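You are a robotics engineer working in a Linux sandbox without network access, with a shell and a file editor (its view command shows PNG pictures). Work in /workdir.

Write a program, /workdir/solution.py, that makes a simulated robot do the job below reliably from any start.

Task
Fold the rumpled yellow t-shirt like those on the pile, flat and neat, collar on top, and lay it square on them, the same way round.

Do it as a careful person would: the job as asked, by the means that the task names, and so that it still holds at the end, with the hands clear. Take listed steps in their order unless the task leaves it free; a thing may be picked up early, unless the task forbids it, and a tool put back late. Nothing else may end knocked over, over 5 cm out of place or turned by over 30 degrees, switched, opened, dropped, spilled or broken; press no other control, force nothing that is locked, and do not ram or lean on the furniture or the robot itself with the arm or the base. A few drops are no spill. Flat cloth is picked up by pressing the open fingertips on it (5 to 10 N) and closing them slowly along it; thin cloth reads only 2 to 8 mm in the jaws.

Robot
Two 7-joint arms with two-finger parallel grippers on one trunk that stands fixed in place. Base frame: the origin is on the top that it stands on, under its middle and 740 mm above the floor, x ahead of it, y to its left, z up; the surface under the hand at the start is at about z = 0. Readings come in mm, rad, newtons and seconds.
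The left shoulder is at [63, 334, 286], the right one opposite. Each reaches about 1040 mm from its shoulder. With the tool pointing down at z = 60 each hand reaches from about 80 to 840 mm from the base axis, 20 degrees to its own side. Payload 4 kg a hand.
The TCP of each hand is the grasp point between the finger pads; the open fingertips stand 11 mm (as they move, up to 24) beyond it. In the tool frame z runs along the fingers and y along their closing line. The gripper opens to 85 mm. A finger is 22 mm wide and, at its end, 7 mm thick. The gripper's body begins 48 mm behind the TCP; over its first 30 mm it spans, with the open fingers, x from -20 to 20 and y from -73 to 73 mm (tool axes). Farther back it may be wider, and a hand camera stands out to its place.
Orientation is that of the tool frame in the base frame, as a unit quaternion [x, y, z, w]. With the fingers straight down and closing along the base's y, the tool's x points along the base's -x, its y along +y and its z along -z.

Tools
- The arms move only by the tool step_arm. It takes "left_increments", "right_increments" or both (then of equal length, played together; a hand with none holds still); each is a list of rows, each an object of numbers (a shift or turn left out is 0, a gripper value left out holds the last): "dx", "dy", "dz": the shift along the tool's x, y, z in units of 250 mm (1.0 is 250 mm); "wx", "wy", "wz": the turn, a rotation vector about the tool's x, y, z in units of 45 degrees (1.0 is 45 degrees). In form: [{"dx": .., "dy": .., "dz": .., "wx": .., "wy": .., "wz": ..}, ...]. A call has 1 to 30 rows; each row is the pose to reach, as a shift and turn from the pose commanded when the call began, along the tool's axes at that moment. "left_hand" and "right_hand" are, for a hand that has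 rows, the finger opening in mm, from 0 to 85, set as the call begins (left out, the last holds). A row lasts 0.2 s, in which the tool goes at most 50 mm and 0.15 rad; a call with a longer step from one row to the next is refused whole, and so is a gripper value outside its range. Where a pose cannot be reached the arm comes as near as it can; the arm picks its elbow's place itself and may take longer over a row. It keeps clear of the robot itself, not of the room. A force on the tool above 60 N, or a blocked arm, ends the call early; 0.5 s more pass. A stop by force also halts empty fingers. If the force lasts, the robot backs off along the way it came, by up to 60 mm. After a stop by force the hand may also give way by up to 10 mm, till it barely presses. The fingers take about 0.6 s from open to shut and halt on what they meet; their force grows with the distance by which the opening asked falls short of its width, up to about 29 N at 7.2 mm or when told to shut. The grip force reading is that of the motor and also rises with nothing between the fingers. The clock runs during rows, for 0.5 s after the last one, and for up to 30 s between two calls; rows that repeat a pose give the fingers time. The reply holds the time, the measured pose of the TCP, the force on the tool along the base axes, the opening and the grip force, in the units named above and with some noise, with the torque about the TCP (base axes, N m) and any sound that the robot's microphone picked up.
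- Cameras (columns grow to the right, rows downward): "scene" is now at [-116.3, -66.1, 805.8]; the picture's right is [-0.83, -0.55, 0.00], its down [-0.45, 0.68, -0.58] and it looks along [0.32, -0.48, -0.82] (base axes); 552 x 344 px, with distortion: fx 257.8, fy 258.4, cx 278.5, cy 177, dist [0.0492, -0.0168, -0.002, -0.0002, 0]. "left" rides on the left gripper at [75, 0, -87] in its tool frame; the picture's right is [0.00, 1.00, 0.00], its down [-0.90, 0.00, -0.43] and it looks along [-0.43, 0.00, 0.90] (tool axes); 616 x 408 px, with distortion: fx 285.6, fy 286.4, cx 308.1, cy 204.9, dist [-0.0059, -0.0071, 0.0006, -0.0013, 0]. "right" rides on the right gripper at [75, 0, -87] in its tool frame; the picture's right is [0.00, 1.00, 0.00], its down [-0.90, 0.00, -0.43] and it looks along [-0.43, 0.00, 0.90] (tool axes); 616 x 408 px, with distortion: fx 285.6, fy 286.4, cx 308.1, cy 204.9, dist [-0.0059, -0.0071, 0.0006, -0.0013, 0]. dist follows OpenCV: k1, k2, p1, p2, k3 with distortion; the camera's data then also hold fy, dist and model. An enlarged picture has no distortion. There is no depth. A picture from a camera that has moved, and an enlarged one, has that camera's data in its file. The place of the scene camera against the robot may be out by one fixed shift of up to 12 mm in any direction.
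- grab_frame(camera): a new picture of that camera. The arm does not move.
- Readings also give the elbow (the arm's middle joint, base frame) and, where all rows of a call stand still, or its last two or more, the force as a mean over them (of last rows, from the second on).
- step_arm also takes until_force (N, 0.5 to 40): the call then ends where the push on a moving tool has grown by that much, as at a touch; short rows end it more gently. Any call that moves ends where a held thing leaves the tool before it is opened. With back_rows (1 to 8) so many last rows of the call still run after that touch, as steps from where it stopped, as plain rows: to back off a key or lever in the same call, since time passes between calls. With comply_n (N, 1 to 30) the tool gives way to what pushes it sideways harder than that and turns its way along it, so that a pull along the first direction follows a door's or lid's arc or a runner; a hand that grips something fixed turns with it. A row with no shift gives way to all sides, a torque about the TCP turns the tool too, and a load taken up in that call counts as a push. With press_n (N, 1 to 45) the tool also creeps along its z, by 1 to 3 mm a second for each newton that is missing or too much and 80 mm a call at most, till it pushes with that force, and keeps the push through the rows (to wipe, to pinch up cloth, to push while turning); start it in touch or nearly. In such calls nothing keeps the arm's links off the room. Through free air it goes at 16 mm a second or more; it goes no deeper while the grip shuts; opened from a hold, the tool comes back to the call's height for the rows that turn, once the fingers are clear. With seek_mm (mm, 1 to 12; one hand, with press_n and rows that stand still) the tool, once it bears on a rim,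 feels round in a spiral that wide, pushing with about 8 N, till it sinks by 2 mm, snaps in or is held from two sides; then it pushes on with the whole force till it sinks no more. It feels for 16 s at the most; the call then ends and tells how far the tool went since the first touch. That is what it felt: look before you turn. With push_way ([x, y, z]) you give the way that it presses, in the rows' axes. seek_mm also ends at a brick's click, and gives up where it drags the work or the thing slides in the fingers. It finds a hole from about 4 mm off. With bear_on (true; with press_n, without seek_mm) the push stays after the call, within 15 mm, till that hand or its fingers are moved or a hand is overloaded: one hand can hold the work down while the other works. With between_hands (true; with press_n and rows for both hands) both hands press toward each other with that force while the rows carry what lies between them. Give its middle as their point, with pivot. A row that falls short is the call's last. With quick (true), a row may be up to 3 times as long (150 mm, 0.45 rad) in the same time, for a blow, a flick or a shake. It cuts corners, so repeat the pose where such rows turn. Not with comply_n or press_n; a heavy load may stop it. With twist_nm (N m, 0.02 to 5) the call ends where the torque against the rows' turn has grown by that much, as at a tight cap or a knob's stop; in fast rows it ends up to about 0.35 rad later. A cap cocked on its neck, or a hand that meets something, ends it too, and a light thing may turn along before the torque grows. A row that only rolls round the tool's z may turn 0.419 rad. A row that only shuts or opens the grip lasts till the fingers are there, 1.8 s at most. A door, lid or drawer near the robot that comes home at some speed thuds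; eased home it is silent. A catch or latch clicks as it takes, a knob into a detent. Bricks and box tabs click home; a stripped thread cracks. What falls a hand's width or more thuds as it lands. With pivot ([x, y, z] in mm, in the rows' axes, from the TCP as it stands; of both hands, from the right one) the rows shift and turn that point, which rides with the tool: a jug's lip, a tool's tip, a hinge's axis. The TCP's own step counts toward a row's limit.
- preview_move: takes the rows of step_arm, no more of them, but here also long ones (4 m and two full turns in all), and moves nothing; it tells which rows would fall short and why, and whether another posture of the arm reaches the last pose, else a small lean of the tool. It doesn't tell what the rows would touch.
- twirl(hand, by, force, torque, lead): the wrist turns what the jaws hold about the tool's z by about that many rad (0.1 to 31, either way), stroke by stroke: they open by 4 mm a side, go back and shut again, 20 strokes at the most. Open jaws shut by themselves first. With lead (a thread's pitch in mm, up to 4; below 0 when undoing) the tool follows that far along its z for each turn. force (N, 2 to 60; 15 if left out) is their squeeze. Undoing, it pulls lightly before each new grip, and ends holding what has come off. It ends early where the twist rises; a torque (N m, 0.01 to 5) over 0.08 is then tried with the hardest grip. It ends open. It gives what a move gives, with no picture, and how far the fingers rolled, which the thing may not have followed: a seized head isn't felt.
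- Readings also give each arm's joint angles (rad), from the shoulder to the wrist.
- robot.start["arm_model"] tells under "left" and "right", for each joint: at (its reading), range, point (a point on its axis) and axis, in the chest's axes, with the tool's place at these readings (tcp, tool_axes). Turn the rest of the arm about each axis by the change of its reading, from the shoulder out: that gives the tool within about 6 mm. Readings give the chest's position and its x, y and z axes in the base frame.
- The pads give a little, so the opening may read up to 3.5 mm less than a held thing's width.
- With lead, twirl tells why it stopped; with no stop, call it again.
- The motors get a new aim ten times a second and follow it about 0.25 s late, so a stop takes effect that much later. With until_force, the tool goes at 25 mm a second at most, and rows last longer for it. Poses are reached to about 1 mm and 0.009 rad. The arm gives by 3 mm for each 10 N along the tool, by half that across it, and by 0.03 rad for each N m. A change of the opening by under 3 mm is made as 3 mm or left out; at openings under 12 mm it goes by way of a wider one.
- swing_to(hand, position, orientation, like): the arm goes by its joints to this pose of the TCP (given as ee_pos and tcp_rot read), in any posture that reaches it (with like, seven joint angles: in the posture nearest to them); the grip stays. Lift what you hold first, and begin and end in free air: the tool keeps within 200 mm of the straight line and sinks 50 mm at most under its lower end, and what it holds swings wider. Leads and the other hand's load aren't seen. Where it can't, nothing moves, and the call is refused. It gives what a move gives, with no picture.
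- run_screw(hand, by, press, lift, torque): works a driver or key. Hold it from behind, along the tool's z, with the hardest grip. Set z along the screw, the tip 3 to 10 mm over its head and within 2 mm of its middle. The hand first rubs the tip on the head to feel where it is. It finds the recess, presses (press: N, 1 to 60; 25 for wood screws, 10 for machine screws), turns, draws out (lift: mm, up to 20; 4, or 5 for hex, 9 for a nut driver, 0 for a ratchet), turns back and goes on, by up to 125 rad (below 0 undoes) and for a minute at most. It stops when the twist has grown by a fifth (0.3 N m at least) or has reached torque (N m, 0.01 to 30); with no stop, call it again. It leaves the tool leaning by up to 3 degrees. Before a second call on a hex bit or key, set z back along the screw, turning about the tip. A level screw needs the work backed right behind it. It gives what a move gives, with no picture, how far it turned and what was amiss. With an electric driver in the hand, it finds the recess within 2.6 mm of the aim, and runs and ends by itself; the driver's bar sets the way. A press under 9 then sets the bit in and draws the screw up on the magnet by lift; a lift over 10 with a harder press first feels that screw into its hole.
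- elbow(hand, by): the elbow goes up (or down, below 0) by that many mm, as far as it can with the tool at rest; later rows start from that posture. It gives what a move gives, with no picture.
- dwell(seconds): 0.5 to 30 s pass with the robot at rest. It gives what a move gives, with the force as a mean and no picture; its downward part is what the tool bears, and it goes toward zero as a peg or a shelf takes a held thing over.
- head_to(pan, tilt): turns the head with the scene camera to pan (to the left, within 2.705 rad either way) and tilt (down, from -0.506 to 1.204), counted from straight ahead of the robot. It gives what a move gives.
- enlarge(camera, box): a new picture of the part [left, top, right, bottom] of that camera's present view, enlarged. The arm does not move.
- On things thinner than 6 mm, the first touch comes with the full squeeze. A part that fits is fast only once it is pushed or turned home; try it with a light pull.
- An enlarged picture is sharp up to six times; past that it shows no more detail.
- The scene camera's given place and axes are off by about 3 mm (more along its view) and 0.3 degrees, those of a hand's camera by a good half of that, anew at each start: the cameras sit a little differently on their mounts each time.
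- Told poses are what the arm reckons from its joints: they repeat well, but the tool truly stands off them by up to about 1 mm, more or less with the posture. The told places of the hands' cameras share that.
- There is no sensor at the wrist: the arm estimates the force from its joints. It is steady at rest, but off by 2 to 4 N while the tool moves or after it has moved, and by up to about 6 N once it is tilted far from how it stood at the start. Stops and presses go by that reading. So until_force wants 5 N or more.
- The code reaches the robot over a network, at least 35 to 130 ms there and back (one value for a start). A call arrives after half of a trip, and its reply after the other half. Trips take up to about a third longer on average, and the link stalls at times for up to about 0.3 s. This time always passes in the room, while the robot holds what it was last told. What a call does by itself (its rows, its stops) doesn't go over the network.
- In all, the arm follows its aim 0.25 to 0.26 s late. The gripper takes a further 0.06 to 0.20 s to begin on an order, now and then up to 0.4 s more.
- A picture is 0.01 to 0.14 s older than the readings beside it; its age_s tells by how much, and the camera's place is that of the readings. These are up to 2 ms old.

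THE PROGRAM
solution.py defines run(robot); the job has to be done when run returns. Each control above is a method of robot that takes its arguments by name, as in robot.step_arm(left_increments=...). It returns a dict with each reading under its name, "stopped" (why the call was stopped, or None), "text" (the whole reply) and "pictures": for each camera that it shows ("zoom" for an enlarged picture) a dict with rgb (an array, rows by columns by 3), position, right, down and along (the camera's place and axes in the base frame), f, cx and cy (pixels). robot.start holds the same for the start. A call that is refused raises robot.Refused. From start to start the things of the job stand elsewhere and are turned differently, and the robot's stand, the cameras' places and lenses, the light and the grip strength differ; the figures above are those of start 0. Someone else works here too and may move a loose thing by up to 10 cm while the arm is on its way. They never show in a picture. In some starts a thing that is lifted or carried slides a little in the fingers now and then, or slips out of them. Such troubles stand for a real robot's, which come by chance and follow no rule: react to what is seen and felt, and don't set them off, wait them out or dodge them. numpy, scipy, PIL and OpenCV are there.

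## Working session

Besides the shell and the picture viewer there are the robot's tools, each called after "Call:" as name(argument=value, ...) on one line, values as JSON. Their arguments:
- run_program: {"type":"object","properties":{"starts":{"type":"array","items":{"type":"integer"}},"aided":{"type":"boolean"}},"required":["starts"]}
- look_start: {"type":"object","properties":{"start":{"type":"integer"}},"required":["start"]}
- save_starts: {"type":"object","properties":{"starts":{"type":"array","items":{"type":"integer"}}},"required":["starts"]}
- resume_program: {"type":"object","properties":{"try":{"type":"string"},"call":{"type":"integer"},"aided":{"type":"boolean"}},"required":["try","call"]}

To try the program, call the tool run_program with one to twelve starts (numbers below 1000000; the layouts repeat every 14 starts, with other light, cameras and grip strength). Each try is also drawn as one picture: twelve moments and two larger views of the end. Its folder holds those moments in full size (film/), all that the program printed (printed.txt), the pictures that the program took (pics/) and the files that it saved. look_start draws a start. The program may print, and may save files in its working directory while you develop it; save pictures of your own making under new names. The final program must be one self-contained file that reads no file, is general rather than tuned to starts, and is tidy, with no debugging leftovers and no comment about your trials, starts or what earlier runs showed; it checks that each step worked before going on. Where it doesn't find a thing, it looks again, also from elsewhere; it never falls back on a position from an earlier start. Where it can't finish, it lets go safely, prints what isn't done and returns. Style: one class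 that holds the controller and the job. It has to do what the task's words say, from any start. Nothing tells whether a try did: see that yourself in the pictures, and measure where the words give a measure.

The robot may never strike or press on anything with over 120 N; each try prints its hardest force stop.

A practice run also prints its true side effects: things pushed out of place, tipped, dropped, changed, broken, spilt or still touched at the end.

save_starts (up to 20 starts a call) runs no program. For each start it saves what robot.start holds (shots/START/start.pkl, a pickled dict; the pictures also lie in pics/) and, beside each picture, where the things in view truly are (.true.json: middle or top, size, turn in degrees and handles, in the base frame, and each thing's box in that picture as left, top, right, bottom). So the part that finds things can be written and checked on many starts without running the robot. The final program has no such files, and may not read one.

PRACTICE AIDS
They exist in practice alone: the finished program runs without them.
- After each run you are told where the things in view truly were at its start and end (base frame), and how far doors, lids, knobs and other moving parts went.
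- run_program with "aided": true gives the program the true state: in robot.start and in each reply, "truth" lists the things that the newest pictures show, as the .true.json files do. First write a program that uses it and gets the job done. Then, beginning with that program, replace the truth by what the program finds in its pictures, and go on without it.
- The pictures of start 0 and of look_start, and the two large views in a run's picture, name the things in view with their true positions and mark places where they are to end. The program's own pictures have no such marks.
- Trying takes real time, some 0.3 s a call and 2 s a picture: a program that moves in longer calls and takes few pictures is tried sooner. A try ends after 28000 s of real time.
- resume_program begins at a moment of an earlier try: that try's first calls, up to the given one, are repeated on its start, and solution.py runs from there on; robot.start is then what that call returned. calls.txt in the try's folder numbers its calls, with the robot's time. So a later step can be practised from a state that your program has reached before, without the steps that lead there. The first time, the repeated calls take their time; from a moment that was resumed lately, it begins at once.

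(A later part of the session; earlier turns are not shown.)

```bash
cd /workdir; sed -n 800,1300p dev/core.py
```

```text
        outer = np.r_[[(u, -30) for u in np.linspace(-0.5, 0.5, 9)],
                      [(u, v) for u in (-0.62, 0.62) for v in np.linspace(10, 170, 6)]]
        best = 0, None
        for left, right in itertools.permutations(tips, 2):
            span = norm(left.point - right.point)
            if 250 < span < 345:
                frame = np.array([*(left.point + right.point) / 2, bearing(left.point - right.point) - np.pi / 2])
                covered, spilled = (sample(shirt.mask, to_table(frame, part * [span, 1])).mean() for part in (inner, outer))
                score = covered - spilled - abs(span - 2 * HALF_BODY + 6) / 400
                if score > best[0]:
                    best = score, (left.point, right.point)
        return best

    def overlap(self, shirt, frame):
        """The share of their joint area that the shirt has in common with the flat pattern in this frame."""
        corners = np.int32(np.round((to_table(frame, self.pattern()) - ORIGIN) / CELL))
        flat = cv2.fillPoly(np.zeros_like(shirt.mask), [corners], 1)
        return (flat & shirt.mask).sum() / (flat | shirt.mask).sum()

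    def hem_corners(self, local):
        return np.array([self.extreme(local, (side, -1.2)) for side in (1, -1)])

    def flaws(self, shirt, frame):
        """The frame of the opened shirt, and by how many mm its parts fall short of lying flat."""
        pattern = self.pattern()
        sides = pattern[(abs(pattern[:, 0]) == HALF_BODY) & (pattern[:, 1] > 65) & (pattern[:, 1] < 215)]
        top = pattern[(abs(pattern[:, 0]) < 125) & (pattern[:, 1] > 300)]
        frame, off = self.fit(shirt, np.r_[sides, top], frame)
        local = to_frame(frame, shirt.outline)
        hem = local[(local[:, 1] < 150) & (abs(local[:, 0]) < 135), 1]
        upper = local[local[:, 1] > 215, 0]
        corners = -sample(shirt.depth, to_table(frame, [(HALF_BODY, 0), (-HALF_BODY, 0)]))
        return frame, SimpleNamespace(sides=abs(off[:len(sides)]).max(), top=abs(off[len(sides):]).max(),
                                      hem=max(np.percentile(hem, 80) if len(hem) else 150, corners.max() - 10),
                                      sleeves=240 - min(upper.max(initial=0), -upper.min(initial=0)))

    @staticmethod
    def hem_grips(left, right):
        frame = np.array([*right, bearing(left - right) - np.pi / 2])
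        return [(*to_table(frame, (u, 9)), TOUCH_Z, frame[2] + np.pi) for u in (norm(left - right) - 10, 10)]

    @staticmethod
    def shoulder_grips(shirt, frame):
        local = to_frame(frame, shirt.outline)
        points = [local[np.argmin(abs(local[:, 0] - s * 140) - 0.3 * local[:, 1])] - (s * 5, 12) for s in (1, -1)]
        return [(*to_table(frame, p), TOUCH_Z, frame[2] + s * 0.45) for s, p in zip((1, -1), points)]

    def lay_face_down(self, grips, by_hem, face_up, stretch):
        """Lifts the opened shirt by its hem or shoulders, left grip first, and lays it face down.

        Where the arms would cross, it is laid sideways for the next lift. Returns the name of
        the move, or None if the grips are out of reach.
        """
        wanted, slack = grips[::-1] if face_up else grips, 5 if by_hem else 8
        plan = self.plan_lift(*wanted, slack)
        direct = plan.cost < 0.6 * FEASIBLE
        if not direct:
            other = self.plan_lift(*wanted[::-1], slack)
            direct = plan.cost < other.cost
            plan = plan if direct else other
        if plan.cost > FEASIBLE:
            return None
        span = self.lift(plan, 32, 10 * stretch)
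        if direct and by_hem:
            end, collar = to_table(self.work, (0, 14)), self.work[2]
            stations = [(*p, collar + np.pi / 2, span) for p in self.slope(end, collar + np.pi, LENGTH)]
            plan = self.plan_lay(self.pair_tracks({h: self.here(h) for h in HANDS}, stations))
            if span < 350 and plan.cost < 2 * FEASIBLE:
                self.finish_lay(plan, to_table(self.work, (0, 220)))
                return "hem, onto the working place"
        angles = np.linspace(0.1, np.pi - 0.1, 11) if direct else np.array([-0.25, 0, 0.15, np.pi - 0.15, np.pi, np.pi + 0.25])
        headings = angles + np.pi / 2 * (1 if direct == by_hem else -1)
        self.lay_down(span, LENGTH if by_hem else 390, list(zip(angles, headings)), 0 if by_hem else 1)
        return "hem" if by_hem else "shoulders"

    def smooth(self, shirt, frame, flaws, moves):
        """Lifts the opened shirt by the end that lies better, so that the other end falls straight."""
        recent = [move.startswith("hem") if move.startswith(("hem", "shoulders")) else None for move in moves[-2:]]
        by_hem = flaws.hem < 22 or flaws.top > (30 if recent[-1:] == [True] else 13)
        if recent == [by_hem] * 2:
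            by_hem = not by_hem
        corners = to_table(frame, self.hem_corners(to_frame(frame, shirt.outline)))
        for end in (by_hem, not by_hem):
            grips = self.hem_grips(*corners) if end else self.shoulder_grips(shirt, frame)
            stretch = norm(corners[0] - corners[1]) < 300 if end else flaws.top > 15
            move = self.lay_face_down(grips, end, shirt.ink > 1500, stretch)
            if move:
                return move
        return None

    def open_up(self, shirt, moves):
        """Lifts the rumpled shirt by its hem if that shows, else by two tips or by one."""
        tips, last = self.tips(shirt), moves[-1] if moves else "mishap"
        likeness, hem = self.find_hem(shirt, tips)
        if last != "mishap" and likeness > (0.88 if last.startswith("hem") else 0.76) and not all(
                move.startswith("hem") for move in moves[-2:]):
            move = self.lay_face_down(self.hem_grips(*hem), True, shirt.ink > 1500, norm(hem[0] - hem[1]) < 300)
            if move:
                return move
        if last != "mishap" and moves[-3:] != ["pair"] * 3:
            plan = self.choose_pair(tips, None if last == "tip" else self.released)
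            if plan:
                span, angles = self.lift(plan, 38, 6), np.pi / 2 + np.linspace(-1.2, 1.2, 9)
                self.lay_down(span, 330 if span > 430 else 420, [(a, a + s * np.pi / 2) for a in angles for s in (1, -1)])
                return "pair"
        self.draw_out(self.choose_tip(shirt, tips))
        return "tip"

    def spread_out(self):
        """Lifts and lays the shirt until it lies flat, face down, on the working place."""
        moves = []
        for _ in range(LIFTS):
            shirt = self.find_shirt()
            frame, move = self.fit(shirt, self.pattern())[0], None
            try:
                if self.overlap(shirt, frame) > 0.76 and moves[-2:] != ["mishap"] * 2:
                    frame, flaws = self.flaws(shirt, frame)
                    slack = 2 * (moves.count("hem, onto the working place") - 1)
                    if (moves[-1:] == ["hem, onto the working place"] and shirt.ink < 300
                            and max(flaws.sides, flaws.top) < 12 + slack and flaws.hem < 18 + 3 * slack
                            and flaws.sleeves < 58 + 2 * slack):
                        return shirt, frame
                    move = self.smooth(shirt, frame, flaws, moves)
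                moves.append(move or self.open_up(shirt, moves))
            except Trouble as trouble:
                print(f"Trying again: {trouble}.")
                self.let_go()
                moves.append("mishap")
        raise Trouble("the shirt would not lie flat")

    def choose_pair(self, tips, held):
        """Plans the next lift of a shirt whose hem does not show: by its ends, or else by a fresh tip."""
        pairs = []
        for a, b in itertools.combinations(tips, 2):
            span = norm(a.point - b.point)
            if held is None:
                merit = span / 4 if span > 300 else -np.inf
            else:
                across = unit(bearing(held[0] - held[1]) + np.pi / 2)
                old, fresh = sorted((a, b), key=lambda tip: abs((tip.point - held[0]) @ across))
                merit = abs((fresh.point - held[0]) @ across) / 4 - abs(span - 340) / 12 if span > 220 else -np.inf
                merit += 25 * (norm(held - old.point).min() < 60)
            if merit > -np.inf:
                pairs.append((merit - 80 * (a.fill + b.fill) + 8 * self.random.random(), a, b))
        plans = [(merit, self.plan_lift(*map(self.tip_grip, order))) for merit, a, b in sorted(pairs, key=lambda pair: -pair[0])[:4]
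                 for order in ((a, b), (b, a))]
        plans = [(plan.cost / 4 - merit, plan) for merit, plan in plans if plan.cost < FEASIBLE]
        return min(plans, key=lambda option: option[0])[1] if plans else None

    # -------------------------------------------------------------------- folding

    def plan_either_way(self, tracks, tilt=0.0):
        """Plans a visit of two tracks, giving each to the hand that suits it."""
        return min((self.plan_visit(dict(zip(HANDS, order)), tilt) for order in (tracks, tracks[::-1])),
                   key=lambda plan: plan.cost)

    @staticmethod
    def side_tracks(frame, side, grips, edges):
        """Arcs that carry the grips (u, v) over, so that the folded side's edge runs through edges (u)."""
        tracks = []
        for (u, v), edge in zip(grips, edges):
            crease = edge - side * 5
            arm = abs(u - crease)
            arc = [(arm, TOUCH_Z), (0.8 * arm, 26 + 0.45 * arm), (0.1 * arm, 26 + 0.8 * arm),
                   (-0.6 * arm, 34 + 0.45 * arm), (8 - arm, 35)]
            tracks.append([(*to_table(frame, (crease + side * out, v)), z, frame[2] + side * np.pi / 2) for out, z in arc])
        return tracks

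    def half_tracks(self, frame, grips, top):
        """Tracks that carry the hem's corners (u, v) up the back, leaving the pile's length below top (v)."""
        crease = top - self.pile.size[1] - 12
        tracks = []
        for u, v in grips:
            arm = crease - v
            arc = [(v, TOUCH_Z), (crease - 10, TOUCH_Z + 0.9 * arm), (crease + arm - 25, 80), (crease + arm, 48)]
            tracks.append([(*to_table(frame, (u, along)), z, frame[2] + np.pi) for along, z in arc])
        return tracks

    def choose_work_place(self):
        """Picks where the shirt is spread out: on bare table, with every fold in easy reach."""
        blurred = cv2.GaussianBlur(np.minimum(self.floor_cost, 60), (0, 0), 65)
        self.work_middle = self.cells.reshape(-1, 2)[np.argmin(blurred)]
        grips = [(s * u, v) for s in (1, -1) for u, v in ((142, 18), (175, 345))]
        hems = self.cells[::8, ::8][self.floor_cost[::8, ::8] < 5]
        places = []
        for angle in np.linspace(-1.5, 1.5, 13):
            pinches = hems[:, None] + to_table(np.array([0, 0, angle]), grips)
            costs = self.site_costs(hems, angle) + (8 * excess(55 - sample(self.room, pinches))
                                                    + excess(165 - norm(pinches))).sum(1)
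            for _ in range(3):
                best = np.argmin(costs)
                places.append((costs[best], np.array([*hems[best], angle])))
                costs = costs + 1e4 * (norm(hems - hems[best]) < 35)
        least = np.inf
        frames = [frame for _, frame in sorted(places, key=lambda place: place[0])[:18]]
        for _ in range(5):
            before = least
            for frame in frames:
                cost = self.site_costs(frame[None, :2], frame[2])[0]
                for step_cost in self.work_costs(frame):
                    cost += step_cost
                    if cost > least:
                        break
                else:
                    least, self.work = cost, frame
            if before - least < 8:
                return
            frames = self.work + np.r_[np.eye(3), -np.eye(3), [[1, 0, -1], [-1, 0, 1]]] * [14, 24, 0.06]

    def site_costs(self, hems, angle):
        """Costs of spreading the shirt out with its hem's middle at these places."""
        points = hems[:, None] + to_table(np.array([0, 0, angle]), self.pattern())
        return (25 * np.minimum(sample(self.floor_cost, points), 200).mean(1) + 4 * abs(angle)
                + 2.5 * (norm(points.mean(1) - self.work_middle) / 100) ** 2
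                + 12 * abs(wrap(angle + np.pi - self.pile.frame[2])))

    def work_costs(self, frame):
        """Costs of the folds and of the last lay, for a shirt in this frame."""
        half = self.pile.size[0] / 2
        yield self.plan_visit({h: [(*p, frame[2] + s * np.pi / 2) for p in self.slope(
            to_table(frame, (s * 135, 14)), frame[2] + np.pi, LENGTH)[::-1]] for h, s in SIDE.items()}).cost
        yield self.plan_either_way(self.half_tracks(frame, [(half - 16, 14), (16 - half, 14)], LENGTH), 0.1).cost
        for s in (1, -1):
            yield self.plan_side(frame, s, (s * 142, 18), [(s * 222, 318), (s * 175, 345)], [s * half] * 2).cost

    def plan_side(self, frame, side, hem, sleeves, edges):
        """Plans a side fold; the sleeve is gripped as far out as the reach allows."""
        best = None
        for sleeve in sleeves:
            loss = 0.6 * abs(sleeve[0] - sleeves[0][0])
            if best is None or loss < best.cost:
                plan = self.plan_either_way(self.side_tracks(frame, side, [hem, sleeve], edges))
                plan.cost += loss
                best = plan if best is None or plan.cost < best.cost else best
        return best

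    @staticmethod
    def extreme(local, way):
        """The point of an outline that lies farthest that way."""
        if not len(local):
            raise Trouble("the shirt has lost its shape")
        reach = local @ way / norm(np.asarray(way, float))
        return local[reach > reach.max() - 2].mean(0)

    @staticmethod
    def edge(local, side, low, high):
        """Where the outline runs on one side (u), between two values of v."""
        band = local[(local[:, 1] > low) & (local[:, 1] < high) & (side * local[:, 0] > 0), 0]
        if not len(band):
            raise Trouble("the shirt has lost its shape")
        return np.median(band)

    def fold(self, plan, opening, what):
        if plan.cost > 2 * FEASIBLE:
            raise Trouble(f"{what} is out of reach")
        self.pinch(plan, opening)
        self.carry_out(plan, 3, -4, 32)
        self.release(plan)

    def fold_sides(self, shirt, frame):
        """Folds both sides, with their sleeves, onto the back; returns the strip and its frame."""
        half = self.pile.size[0] / 2
        for side in (1, -1):
            local = to_frame(frame, shirt.outline)
            hem = self.extreme(local, (side, -1.2)) + [-side * 15, 17]
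            tip = self.extreme(local[abs(local[:, 1] - 320) < 25], (side, 0.3)) - [side * 17, 5]
            sleeves = [tip] + [local[np.argmin(abs(local[:, 0] - side * u) - 0.3 * local[:, 1])] - (0, 18)
                               for u in np.arange(side * tip[0] - 25, 160, -22)]
            edges = [side * half] * 2
            if side < 0:
                edges = [(self.edge(local, 1, *band) - 3 * half) / 2 for band in ((30, 100), (280, 360))]
            # A sleeve that lies tucked under comes out on top, pointing outward: it is folded farther in.
            edges[1] -= side * np.clip((190 - side * tip[0]) / 4, 0, 7)
            self.fold(self.plan_side(frame, side, hem, sleeves, edges), 26, "the side")
            pattern = self.pattern(half, half if side < 0 else 1000)
            self.shirt_at = to_table(frame, pattern).mean(0)
            shirt = self.find_shirt(8)
            frame = self.fit(shirt, pattern[abs(pattern[:, 0]) <= HALF_BODY], frame)[0]
            if (side * to_frame(frame, shirt.outline)[:, 0]).max() > half + 30:
                raise Trouble("a side fold did not hold")
        return shirt, frame

    def fold_in_half(self, strip, frame):
        """Folds the hem up over the back; returns the packet, still face down, and its frame."""
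        local = to_frame(frame, strip.outline)
        hem = np.median(local[(local[:, 1] < 60) & (abs(local[:, 0]) < 80), 1])
        grips = [(self.edge(local, side, hem + 15, hem + 70) - side * 17, hem + 14) for side in (1, -1)]
        self.fold(self.plan_either_way(self.half_tracks(frame, grips, local[:, 1].max()), 0.1), 38, "the hem")
        self.shirt_at = to_table(frame, (0, LENGTH - self.pile.size[1] / 2))
        return self.check_packet(frame[2])

    def check_packet(self, toward):
        packet = self.find_shirt(16, 400)
        frame, size = self.packet_frame(packet, toward)
        if abs(size - self.pile.size).max() > 40 or packet.squareness < 0.8:
            raise Trouble("the folded shirt is not neat")
        return packet, frame

    # ------------------------------------------------------------------- stacking

    def plan_push(self, frame, goal, laden):
        """Plans to slide the pile from one frame to another, with the open fingers against one side.

        Beside a laden pile the hand stays upright, so that it keeps off the shirt on top.
        """
        shift = to_frame(frame, goal[:2])
        axis = np.argmax(abs(shift))
        side = -np.sign(shift[axis]) * np.eye(2)[axis]
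        track = [(*to_table(at, side * (self.pile.size / 2 + gap)), PUSH_Z, goal[2] + axis * np.pi / 2, 0, 0 if laden else np.nan)
                 for at, gap in ((frame, 40), (goal, 11), (goal, 36))]
        return self.plan_visit({self.nearer_hand(np.add(track[0], track[1])[:2] / 2): track}, tall=-100)

    def push(self, goal):
        plan = self.plan_push(self.pile.frame, goal, self.laden)
        if plan.cost > 2 * FEASIBLE:
            raise Trouble("the side of the pile is out of reach")
        self.approach(plan, 85, True)
        self.carry_out(plan, 3, 4, 22)
        self.pile.frame = goal
        self.carry_out(plan, 4, 6, 35)
        self.carry_out(plan, 6, -1, 110)

    def slide(self, goal, without=None):
        """Pushes the pile until it is seen near the goal."""
        for _ in range(4):
            if norm(self.pile.frame[:2] - goal[:2]) < 28:
                return
            try:
                self.push(goal)
            except Trouble as trouble:
                print(f"Trying again: {trouble}.")
                self.let_go()
            with suppress(Trouble):
                self.locate_pile(without)
        if norm(self.pile.frame[:2] - goal[:2]) > 42:
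            raise Trouble("the pile would not slide")

    def return_pile(self):
        while self.way_back:
            self.slide(self.way_back[-1])
            self.way_back.pop()

    def fold_end_grips(self, packet, frame):
        local, grips = to_frame(frame, packet.outline), {}
        for h, side in SIDE.items():
            u = self.edge(local, side, local[:, 1].min() + 20, local[:, 1].min() + 70) - side * 16
            grips[h] = (*to_table(frame, (u, local[abs(local[:, 0] - u) < 10, 1].min() + 17)), TOUCH_Z, frame[2] + np.pi)
        return grips

    def plan_turn_over(self, grips, pile):
        """Plans to hang the packet from its folded end and to lay it face up on a pile in this frame."""
        gap, grasp = np.subtract(*grips.values())[:2], np.add(*grips.values())[:2] / 2
        angle, span = np.pi / 2 + wrap(bearing(gap) - np.pi / 2), norm(gap)
        stations = [(*(grasp + out * unit(angle - np.pi / 2)), z, angle, span) for out, z in ((15, 80), (125, 290))]
        stations += [(*to_table(pile, (0, out + 42 - self.pile.size[1] / 2)), self.pile.top + z,
                      np.pi / 2 + wrap(pile[2] - np.pi), span)
                     for out, z in ((265, 300), (235, 250), (195, 222), (60, 115), (5, 72))]
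        return self.plan_visit(self.pair_tracks(grips, stations), 0.12, tall=2 * LOW)

    def choose_route(self, packet, grips):
        """Frames through which the pile is slid, in one or two legs, to where both hands reach it."""
        home, size = self.pile.frame, self.pile.size
        rim = np.array(list(itertools.product(np.linspace(-0.5, 0.5, 5), repeat=2))) * size
        free = np.minimum(self.lanes, -packet.depth - 25)

        def leg(start, way, lengths):
            cost = 0
            for length in lengths:
                frame = start + [*length * unit(way), 0]
                room = sample(free, to_table(frame, rim)).min()
                if room < -15:
                    return
                cost = max(cost, 2 * excess(15 - room))
                yield frame, cost + length / 60

        routes = []
        for way in home[2] + np.arange(4) * np.pi / 2:
            for corner, cost in leg(home, way, range(40, 500, 20)):
                routes.append((cost, [home, corner]))
                for side in (1, -1):
                    routes += [(cost + more + 8, [home, corner, berth])
                               for berth, more in leg(corner, way + side * np.pi / 2, range(60, 360, 30))]
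        guesses = [cost + max(norm(to_table(route[-1], (0, -size[1] / 2)) - self.shoulder[h][:2]) for h in HANDS) / 8
                   for cost, route in routes]
        least, best = np.inf, None
        for i in np.argsort(guesses)[:200]:
            cost, route = routes[i]
            for start, goal in zip(route, route[1:]):
                cost += (self.plan_push(start, goal, False).cost + self.plan_push(goal, start, True).cost) / 3
            if cost < least:
                cost += self.plan_turn_over(grips, route[-1]).cost
            if cost < least:
                least, best = cost, route
        if least > 3 * FEASIBLE:
            raise Trouble("the pile cannot be brought within reach of both hands")
        return best

    def turn_over(self, packet, frame):
        plan = self.plan_turn_over(self.fold_end_grips(packet, frame), self.pile.frame)
        if plan.cost > 3 * FEASIBLE:
            raise Trouble("the pile is out of reach")
        self.pinch(plan, 44)
        self.laden = True
        self.carry_out(plan, 3, -5, 32)
        if not all(self.holds(h) for h in HANDS):
            raise Trouble("the shirt slipped out of the fingers")
        self.carry_out(plan, -5, -4, 22)
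        self.release(plan)

    def stack(self, packet, frame):
        """Slides the pile to where both hands reach it and turns the packet over onto it."""
        without = packet.depth > -18
        self.locate_pile(without)
        route = self.choose_route(packet, self.fold_end_grips(packet, frame))
        for start, goal in zip(route, route[1:]):
            self.way_back.append(start)
            self.slide(goal, without)
        for retry in (False, True):
            try:
                return self.turn_over(*(self.check_packet(frame[2]) if retry else (packet, frame)))
            except Trouble:
                if retry or self.laden:
                    raise
                self.let_go()

    def misfit(self):
        """By how many mm the shirt on the pile is off the pile's outline, or its print off theirs."""
        stack = self.view_pile(self.pile.frame[:2], self.pile.top + 14)[1]
        if stack.ink < 0.8 * self.pile.ink:
            raise Trouble("the print of the shirt is not all on top")
        overhang = abs(to_frame(self.pile.frame, stack.outline)) - self.pile.size / 2
        return max(overhang.max(), abs(to_frame(self.pile.frame, stack.emblem) - self.pile.emblem).max())

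    def clear_pile(self):
        """Takes the shirt off the pile, unless enough of it lies on the table to be taken there."""
        things = self.yellow_things(self.look_at(self.pile.frame[:2], PERCH_Z, 180), 5, self.pile_cells(45))
        if things:
            self.shirt_at = things[0].middle
        else:
            self.draw_out((*to_table(self.pile.frame, (0, self.pile.size[1] / 4)), TOUCH_Z + self.pile.top + 10,
                           self.pile.frame[2]))
        self.laden = False

    # ------------------------------------------------------------------- the job

    def attempt(self, tolerance):
        if self.laden:
            self.clear_pile()
        self.stack(*self.fold_in_half(*self.fold_sides(*self.spread_out())))
        misfit = self.misfit()
        self.return_pile()
        size = self.packet_frame(self.locate_pile(), self.pile.frame[2])[1]
        if max(misfit, (size - self.pile.size).max() - 5) > tolerance:
            raise Trouble("the shirt does not lie square on the pile")

    def do_job(self):
        try:
            self.withdraw()
            self.survey()
            self.choose_work_place()
            for attempt in range(ATTEMPTS):
                try:
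                    self.attempt(22 + 2 * attempt)
                    print("The shirt lies folded on the pile.")
                    return
                except Trouble as trouble:
                    print(f"Attempt {attempt + 1} failed: {trouble}.")
                    self.let_go()
                    self.return_pile()
            print("Not done: the shirt does not lie neatly folded on the pile.")
        except Trouble as trouble:
            print(f"Not done: {trouble}." + " The pile is not back in its place." * bool(self.way_back))
            with suppress(Trouble):
                self.let_go()


def run(robot):
    ShirtFolder(robot).do_job()
```

```bash
cd /workdir; cat dev/wrap.py; cat dev/job33.py; cat dev/mk2.sh; cat dev/dry.py; cat dev/moves.sh; cat dev/shots.py; cat dev/near.py; cat dev/stackv.py; ls runs | tail -15; nproc
```

```text
# ---------------------------------------------------------------- development only
import time as _time, traceback as _tb, pickle as _pk
np.set_printoptions(precision=2, suppress=True, linewidth=220)
_LOG = open("log.txt", "w")
_T0 = _time.time()
def log(*a):
    _LOG.write(" ".join(str(x) for x in a) + "\n"); _LOG.flush()


class Spy:
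    def __init__(self, robot):
        self._r, self.start, self.Refused, self.n, self.t, self.pics = robot, robot.start, robot.Refused, 0, 0, 0
    def __getattr__(self, name):
        def call(**k):
            self.n += 1
            try:
                r = getattr(self._r, name)(**k)
            except self.Refused as e:
                log("  REFUSED", name, str(e)[:400]); raise
            if "left_ee_pos" in r:
                self.t = r["time"]
                hs = [h for h in HANDS if h + "_increments" in k or k.get("hand") == h]
                opt = {a: b for a, b in k.items() if not a.endswith("_increments") and a not in ("position", "orientation", "like")}
                log(f"  #{self.n} [{r['time']:.1f}] {name[:4]}", len(k.get(hs[0] + "_increments", [])) if hs else "", opt,
                    *(f"|{h[0]} {np.round(r[h+'_ee_pos']).astype(int).tolist()} F={r[h+'_ft_force']} w={r[h+'_width']} g={r[h+'_gripper_force']} j={np.round(r[h+'_joint angles'],1).tolist()}" for h in hs),
                    ("STOPPED " + str(r["stopped"])) if r["stopped"] else "")
                note = [l for l in r["text"].split("\n") if not l.startswith(("left_", "right_", "time", "chest", "head", "left joints", "right joints", "stops so far"))]
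                if note: log("    NOTE", str(note)[:500])
            elif r.get("pictures"):
                log(f"  #{self.n} picture", k)
                t = r.get("truth")
                if t:
                    t = t["things"] if isinstance(t, dict) else t
                    for o in t:
                        if o["name"] == "yellow t-shirt" and o.get("own_corners"):
                            log("    TRUTH", np.array(o["own_corners"], int).tolist(), np.array(o["neck"], int).tolist(), o.get("lies_open"), o.get("top_z"))
                        elif o["name"].startswith("folded") and o.get("centre"):
                            log("    TRUTH pile", o["centre"], o["yaw"])
            return r
        return call


def _brief(x):
    if isinstance(x, SimpleNamespace):
        return "{" + " ".join(f"{k}={_brief(v)}" for k, v in vars(x).items() if k in ("cost", "point", "fill", "area", "middle", "squareness", "ink", "box", "sides", "top", "hem", "sleeves")) + "}"
    if isinstance(x, (tuple, list)):
        return "(" + ", ".join(_brief(v) for v in x[:9]) + ")"
    if isinstance(x, np.ndarray):
        return str(x) if x.size < 13 else f"arr(max {abs(x).max():.0f})"
    if isinstance(x, dict):
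        return "dict"
    return f"{x:.2f}" if isinstance(x, (float, np.floating)) else str(x)


def _traced(name):
    plain = getattr(ShirtFolder, name)
    static = isinstance(ShirtFolder.__dict__[name], staticmethod)
    def method(self, *a, **k):
        if name not in QUIET: log(f"[{self.robot.t:.0f}s {_time.time() - _T0:.0f}r] > {name}", _brief(a))
        try:
            out = plain(*a, **k) if static else plain(self, *a, **k)
        except Trouble as e:
            log("  TROUBLE in", name, e); raise
        if out is not None: log(f"   < {name}", _brief(out))
        if name == "find_shirt": self.shot(out)
        if name in ("survey", "choose_work_place", "locate_pile", "measure_pile"):
            log("   state", self.pile, self.work, self.work_middle)
        if name == "choose_work_place":
            _pk.dump({k: getattr(self, k) for k in ("pile", "work", "work_middle")}, open("state.pkl", "wb"))
            cv2.imwrite("room.png", np.clip(self.lanes + 128, 0, 255).astype(np.uint8))
        if name in ("pinch", "finish_lay"): log("   poses", {h: p[a[0].marks[3 if name == "pinch" else -4]] for h, p in a[0].poses.items()})
        return out
    return method


class Dev(ShirtFolder):
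    shots = 0
    def shot(self, thing):
        self.shots += 1
        v = thing.view.astype(np.uint8).copy()
        px = lambda p: tuple(int(round(a)) for a in (np.asarray(p)[:2] - ORIGIN) / CELL)
        for p in thing.outline[::3]: v[px(p)[::-1]] = (255, 255, 255)
        for t in ShirtFolder.tips(thing): cv2.line(v, px(t.point), px(t.point + 25 * unit(t.line)), (255, 0, 0), 1)
        for h in HANDS:
            cv2.circle(v, px(self.shoulder[h]), 23, (0, 255, 255), 1)
        cv2.circle(v, px((0, 0)), 25, (0, 255, 255), 1)
        cx, cy = px(thing.middle)
        v = cv2.getRectSubPix(v, (340, 340), (cx, cy)).transpose(1, 0, 2)[::-1, ::-1, ::-1].copy()
        cv2.putText(v, f"{self.shots} t={self.robot.t:.0f} #{self.robot.n} {np.round(thing.middle).astype(int)}", (3, 13), 0, 0.42, (255, 255, 255))
        cv2.imwrite(f"shot{self.shots:02d}.png", v)


QUIET = ("tips", "find_hem", "flaws", "fit", "plan_lift", "overlap")
for _name in ("survey locate_pile measure_pile choose_work_place find_shirt tips find_hem flaws overlap draw_out lay_face_down choose_pair pinch lift lay_down finish_lay "
              "let_go spread_out smooth open_up fold_sides fold_in_half check_packet push slide choose_route stack fold turn_over misfit clear_pile return_pile attempt").split():
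    if _name in ShirtFolder.__dict__:
        setattr(Dev, _name, _traced(_name))


def restore(f, run):
    vars(f).update(_pk.load(open(f"/workdir/runs/{run}/state.pkl", "rb")))
    f.lanes = cv2.imread(f"/workdir/runs/{run}/room.png", 0).astype(np.float32) - 128
    f.map_pile()


def peek(f, hand):
    """Head picture of a hand."""
    p = f.pose[hand][:3] - [0, 0, 100]
    f.robot.head_to(pan=float(bearing(p)), tilt=float(np.arctan2(806 - p[2], norm(p[:2]))))
    f.robot.enlarge(camera="scene", box=[166, 87, 386, 257])


def run(robot):
    try:
        job(Dev(Spy(robot)))
    except BaseException:
        log(_tb.format_exc()); print(_tb.format_exc().splitlines()[-1])
    log("END", _time.time() - _T0)


def job(f):
    global ATTEMPTS, LIFTS
    ATTEMPTS, LIFTS = 1, 11
    f.do_job()
    f.look_at(f.pile.frame[:2], 400, 400)
#!/bin/bash
# usage: mk2.sh <<< 'def job(f): ...'
cd /workdir; python3 - <<'P' > solution.py
s=open('dev/core.py').read()
print(s[:s.index("\n\ndef run(robot)")]+open('dev/wrap.py').read())
P
cat >> solution.py; python3 -m py_compile solution.py
"""Runs solution.py's job on the kinematic fake with scripted sights. usage: dry.py start [attempts]"""
import sys,os; sys.path.insert(0,'/workdir/dev')
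from smoke import *
os.makedirs(f'/tmp/dry{sys.argv[1]}',exist_ok=True); os.chdir(f'/tmp/dry{sys.argv[1]}')
import importlib.util
sp=importlib.util.spec_from_file_location('sol','/workdir/solution.py'); sol=importlib.util.module_from_spec(sp); sp.loader.exec_module(sol)
s=int(sys.argv[1])
g,heap,pic=setup(s)
k=Kin(g.robot.start); k.head_to=lambda **a:k.out(); k.enlarge=lambda **a:{}; k.grab_frame=lambda camera:{'pictures':{camera:pic}}
f=sol.Dev(sol.Spy(k)) if hasattr(sol,'Dev') else sol.ShirtFolder(k)
rect=np.array([(-1,-1),(1,-1),(1,1),(-1,1)])*[92,111]
S=pickle.load(open('/tmp/samples.pkl','rb')); rnd=np.random.default_rng(s)
def survey():
    f.pile=g.pile; f.lanes=g.lanes; f.map_pile(); f.shirt_at=heap.middle
f.survey=survey
n=[0]; bad=[int(sys.argv[2]) if len(sys.argv)>2 else 0]
def find(height=5,view=0):
    n[0]+=1; i=n[0]
    if height==16: n[0]=0; return synth(f,to_table(f.work,rect+[0,319]))
    if height==8: f.k=getattr(f,'k',0)+1; return synth(f,to_table(f.work,f.pattern(94,1000 if f.k%2 else 94)))
    if i==1: return synth(f,heap.outline)
    if i<6:
        q=S[rnd.integers(len(S))]; return synth(f,q[2]-q[7]+f.work_middle,q[3],q[4])
    return synth(f,to_table(f.work,f.pattern()))
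f.find_shirt=find
def view(near,top,without=None,back=130):
    f.look_at(near,400,back); fr=f.pile.frame+[*rnd.normal(0,4,2),0.02]
    off=0
    if f.laden and bad[0]: bad[0]-=1; off=40
    return pic,synth(f,to_table(fr,rect),4700,to_table(fr,f.pile.emblem+off))
f.view_pile=view; f.yellow_things=lambda *a:[]
if len(sys.argv)>2: f.do_job()
else: sol.job(f)
if hasattr(sol,'Dev'):
    sol._LOG.flush()
    print(''.join(l[:150].rstrip('\n')+'\n' for l in open('log.txt') if ' > ' in l and any(w in l for w in ('draw_out','lay_face','choose_pair','fold ','push','turn_over','clear','let_go')) or 'TROUBLE' in l))
#!/bin/bash
for d in /workdir/runs/$1_*; do echo "== $(basename $d): $(grep -E '< (smooth|open_up|misfit)|TROUBLE|> (fold_sides|stack|clear_pile)' $d/log.txt | sed -E 's/ +< (smooth) /S:/; s/ +< open_up //; s/, onto the working place/W/; s/ +< misfit /misfit=/; s/.*> (fold_sides|stack|clear_pile).*/\1/; s/ +TROUBLE in ([a-z_]+).*/!\1/' | tr '\n' ' ') $(tail -1 $d/log.txt | cut -c1-9)"; done
import sys,glob,cv2,numpy as np
rows=[]
sc=float(sys.argv[1]); cols=int(sys.argv[2])
for d in sys.argv[3:]:
    fs=sorted(glob.glob(f'/workdir/runs/{d}/shot*.png'))
    ims=[cv2.resize(cv2.imread(f),None,fx=sc,fy=sc,interpolation=cv2.INTER_AREA) for f in fs]
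    if not ims: continue
    cv2.putText(ims[0],d,(3,ims[0].shape[0]-6),0,0.5,(0,255,255),1)
    while len(ims)%cols: ims.append(np.zeros_like(ims[0]))
    rows+=[np.hstack(ims[i:i+cols]) for i in range(0,len(ims),cols)]
cv2.imwrite('/workdir/v/s.png',np.vstack(rows))
import sys,re; sys.path.insert(0,'/workdir/dev')
from viz import *
# usage: near.py cols res run:shot ...
def shot(run,k,res=1.0,half=300,z=5):
    fs=[x for x in sorted(glob.glob(f'/workdir/runs/{run}/pics/*.png')) if '000_' not in x]
    L=open(f'/workdir/runs/{run}/log.txt').read().split('\n'); n=-1; hits=[]
    for l in L:
        if ' picture ' in l: n+=1
        if '< find_shirt' in l: hits.append((n,np.array(re.search(r'middle=\[([^\]]*)\]',l).group(1).split(),float)))
    n,m=hits[k-1]
    return ortho(load(fs[n]),m[0]-half,m[0]+half,m[1]-half,m[1]+half,z=z,res=res,grid=False)
if __name__=='__main__':
    a=[x.split(':') for x in sys.argv[4:]]
    sheet([shot(r,int(k),float(sys.argv[2]),int(sys.argv[3])) for r,k in a],int(sys.argv[1]),'/workdir/v/s.png',sys.argv[4:])
"""Face-down packet, the shirt on the pile at the berth, and at home, with the pile's true outline."""
import sys,re; sys.path.insert(0,'/workdir/dev')
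from viz import *
ims=[];nm=[]
for run in sys.argv[2:]:
    fs=[x for x in sorted(glob.glob(f'/workdir/runs/{run}/pics/*.png')) if '/000_' not in x]
    L=open(f'/workdir/runs/{run}/log.txt').read().split('\n'); n=-1; pile=None; want=[]
    for l in L:
        if ' picture ' in l: n+=1
        m=re.search(r'TRUTH pile \[([-\d.]+), ([-\d.]+), 3[01].0\] ([-\d.]+)',l)
        if m: pile=(float(m[1]),float(m[2]),np.radians(float(m[3]))+np.pi/2)
        m=re.search(r'state namespace\(frame=array\(\[([^\]]*)\]',l)
        if m and 'TRUTH' not in ''.join(L): pile=tuple(map(float,m[1].split(',')))
        if '< check_packet' in l: want.append((n,np.array(re.findall(r'\[([^\]]*)\]',l)[-1].split(),float),16,'down'))
        if '< misfit' in l or 'TROUBLE in misfit' in l: want.append((n,pile,54,l.strip()[2:16]))
    if not any(w[2]>20 for w in want): continue
    want.append((n-1,pile,54,'home')); want.append((n,pile,54,'aslant'))
    for n,fr,z,name in want:
        c=load(fs[n]); x,y,a=fr; r=0.8; H=200
        im=ortho(c,x-H,x+H,y-H,y+H,z=z,res=r,grid=False)
        k=im.shape[0]/2; im=cv2.warpAffine(im,cv2.getRotationMatrix2D((k,k),-np.degrees(a),1),im.shape[:2]); k=int(k)
        cv2.rectangle(im,(k-118,k-143),(k+118,k+143),(0,255,255),1)
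        ims.append(im[k-190:k+190,k-160:k+160].copy()); nm.append(run[4:]+' '+name)
sheet(ims,int(sys.argv[1]),'/workdir/v/s.png',nm)
030_start7
031_start7
032_start7
033_start14
033_start15
033_start16
033_start17
033_start18
033_start19
033_start20
033_start21
033_start22
033_start23
033_start25
033_start27
2
```

```bash
cd /workdir; export OMP_NUM_THREADS=1; dev/moves.sh 033; rm -f v/s.png; python3 dev/stackv.py 4 033_start15 033_start16 033_start17 033_start19 033_start20 033_start21; cat dev/viz.py | head -60
```

```text
== 033_start14: tip pair pair S:shoulders S:hem S:hem S:shoulders S:hem S:hem S:shoulders S:hem !spread_out !attempt  END 2215.
== 033_start15: tip pair pair pair hemW S:shoulders S:hemW fold_sides stack misfit=24.75 !attempt  END 2821.
== 033_start16: tip pair hemW S:hemW S:shoulders S:hemW fold_sides stack misfit=23.14 !attempt  END 2231.
== 033_start17: tip pair pair pair hemW pair S:hemW S:hemW fold_sides stack misfit=15.21  END 2520.
== 033_start18: tip pair pair pair hemW hemW pair !finish_lay !lay_down !lay_face_down !smooth tip pair pair !spread_out !attempt  END 2940.
== 033_start19: tip pair pair S:shoulders S:hemW fold_sides stack misfit=18.16  END 2043.
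== 033_start20: tip pair hem S:hem S:shoulders S:hemW fold_sides stack misfit=17.47  END 2181.
== 033_start21: tip pair pair pair tip pair hemW S:shoulders S:hemW fold_sides stack misfit=18.98  END 2896.
== 033_start22: tip pair pair !pinch !lift !open_up tip pair hemW !pinch !lift !lay_face_down !smooth !pinch !lift !lay_face_down !smooth tip pair !spread_out !attempt  END 2074.
== 033_start23: tip pair pair S:shoulders S:hem S:hem S:shoulders S:hem S:hemW S:shoulders S:hem !spread_out !attempt  END 2363.
== 033_start25: tip pair hemW S:hem S:shoulders S:hem S:hem S:shoulders S:hem S:hem S:shoulders !spread_out !attempt  END 2504.
== 033_start27: tip pair pair hemW hemW pair hem !pinch !lift !lay_face_down !open_up tip pair hemW !spread_out !attempt  END 2411.
import json, sys, glob, os, numpy as np, cv2
def load(p):
    p=p[:-4] if p.endswith('.png') else p
    c=json.load(open(p+'.json')); c['rgb']=cv2.imread(p+'.png')[:,:,::-1].copy()
    return c
def project(c,P):
    R=np.array([c['right'],c['down'],c['along']],float)
    q=(np.asarray(P,float)-np.array(c['position']))@R.T
    z=np.maximum(q[...,2],1e-3)
    x,y=q[...,0]/z,q[...,1]/z
    k1,k2,p1,p2,k3=c.get('dist',[0]*5)
    r2=np.minimum(x*x+y*y,2.5); g=1+k1*r2+k2*r2*r2+k3*r2**3
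    xd=x*g+2*p1*x*y+p2*(r2+2*x*x); yd=y*g+p1*(r2+2*y*y)+2*p2*x*y
    return np.stack([c['f']*xd+c['cx'],c.get('fy',c['f'])*yd+c['cy']],-1)
def ortho(c,x0,x1,y0,y1,z=5,res=1.0,grid=True):
    xs=np.arange(x1,x0,-res); ys=np.arange(y1,y0,-res)
    X,Y=np.meshgrid(xs,ys,indexing='ij')
    uv=project(c,np.stack([X,Y,np.full_like(X,z)],-1)).astype(np.float32)
    im=cv2.remap(c['rgb'],uv[...,0],uv[...,1],cv2.INTER_CUBIC)
    if grid:
        for x in range(int(np.ceil(x0/100))*100,int(x1),100):
            r=int((x1-x)/res); im[r:r+1,::4]=255; cv2.putText(im,str(x),(2,r-2),0,0.4,(255,255,255))
        for y in range(int(np.ceil(y0/100))*100,int(y1),100):
            r=int((y1-y)/res); im[::4,r:r+1]=255; cv2.putText(im,str(y),(r+2,10),0,0.4,(255,255,255))
    return im
def sheet(ims,cols,out,labels=None):
    h=max(i.shape[0] for i in ims); w=max(i.shape[1] for i in ims)
    S=np.zeros((h*((len(ims)+cols-1)//cols),w*cols,3),np.uint8)
    for k,i in enumerate(ims):
        r,c=divmod(k,cols); S[r*h:r*h+i.shape[0],c*w:c*w+i.shape[1]]=i
        if labels: cv2.putText(S,labels[k],(c*w+4,r*h+h-6),0,0.5,(0,255,255),1)
    cv2.imwrite(out,S[:,:,::-1])
if __name__=='__main__':
    fs=sorted(f for d in sys.argv[3:] for f in glob.glob(d))
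    sc=float(sys.argv[2])
    sheet([cv2.resize(cv2.imread(f)[:,:,::-1],None,fx=sc,fy=sc,interpolation=cv2.INTER_AREA) for f in fs],int(sys.argv[1]),'/workdir/v/s.png',[f.replace('runs/','').replace('pics/','')[:-4] for f in fs])
```

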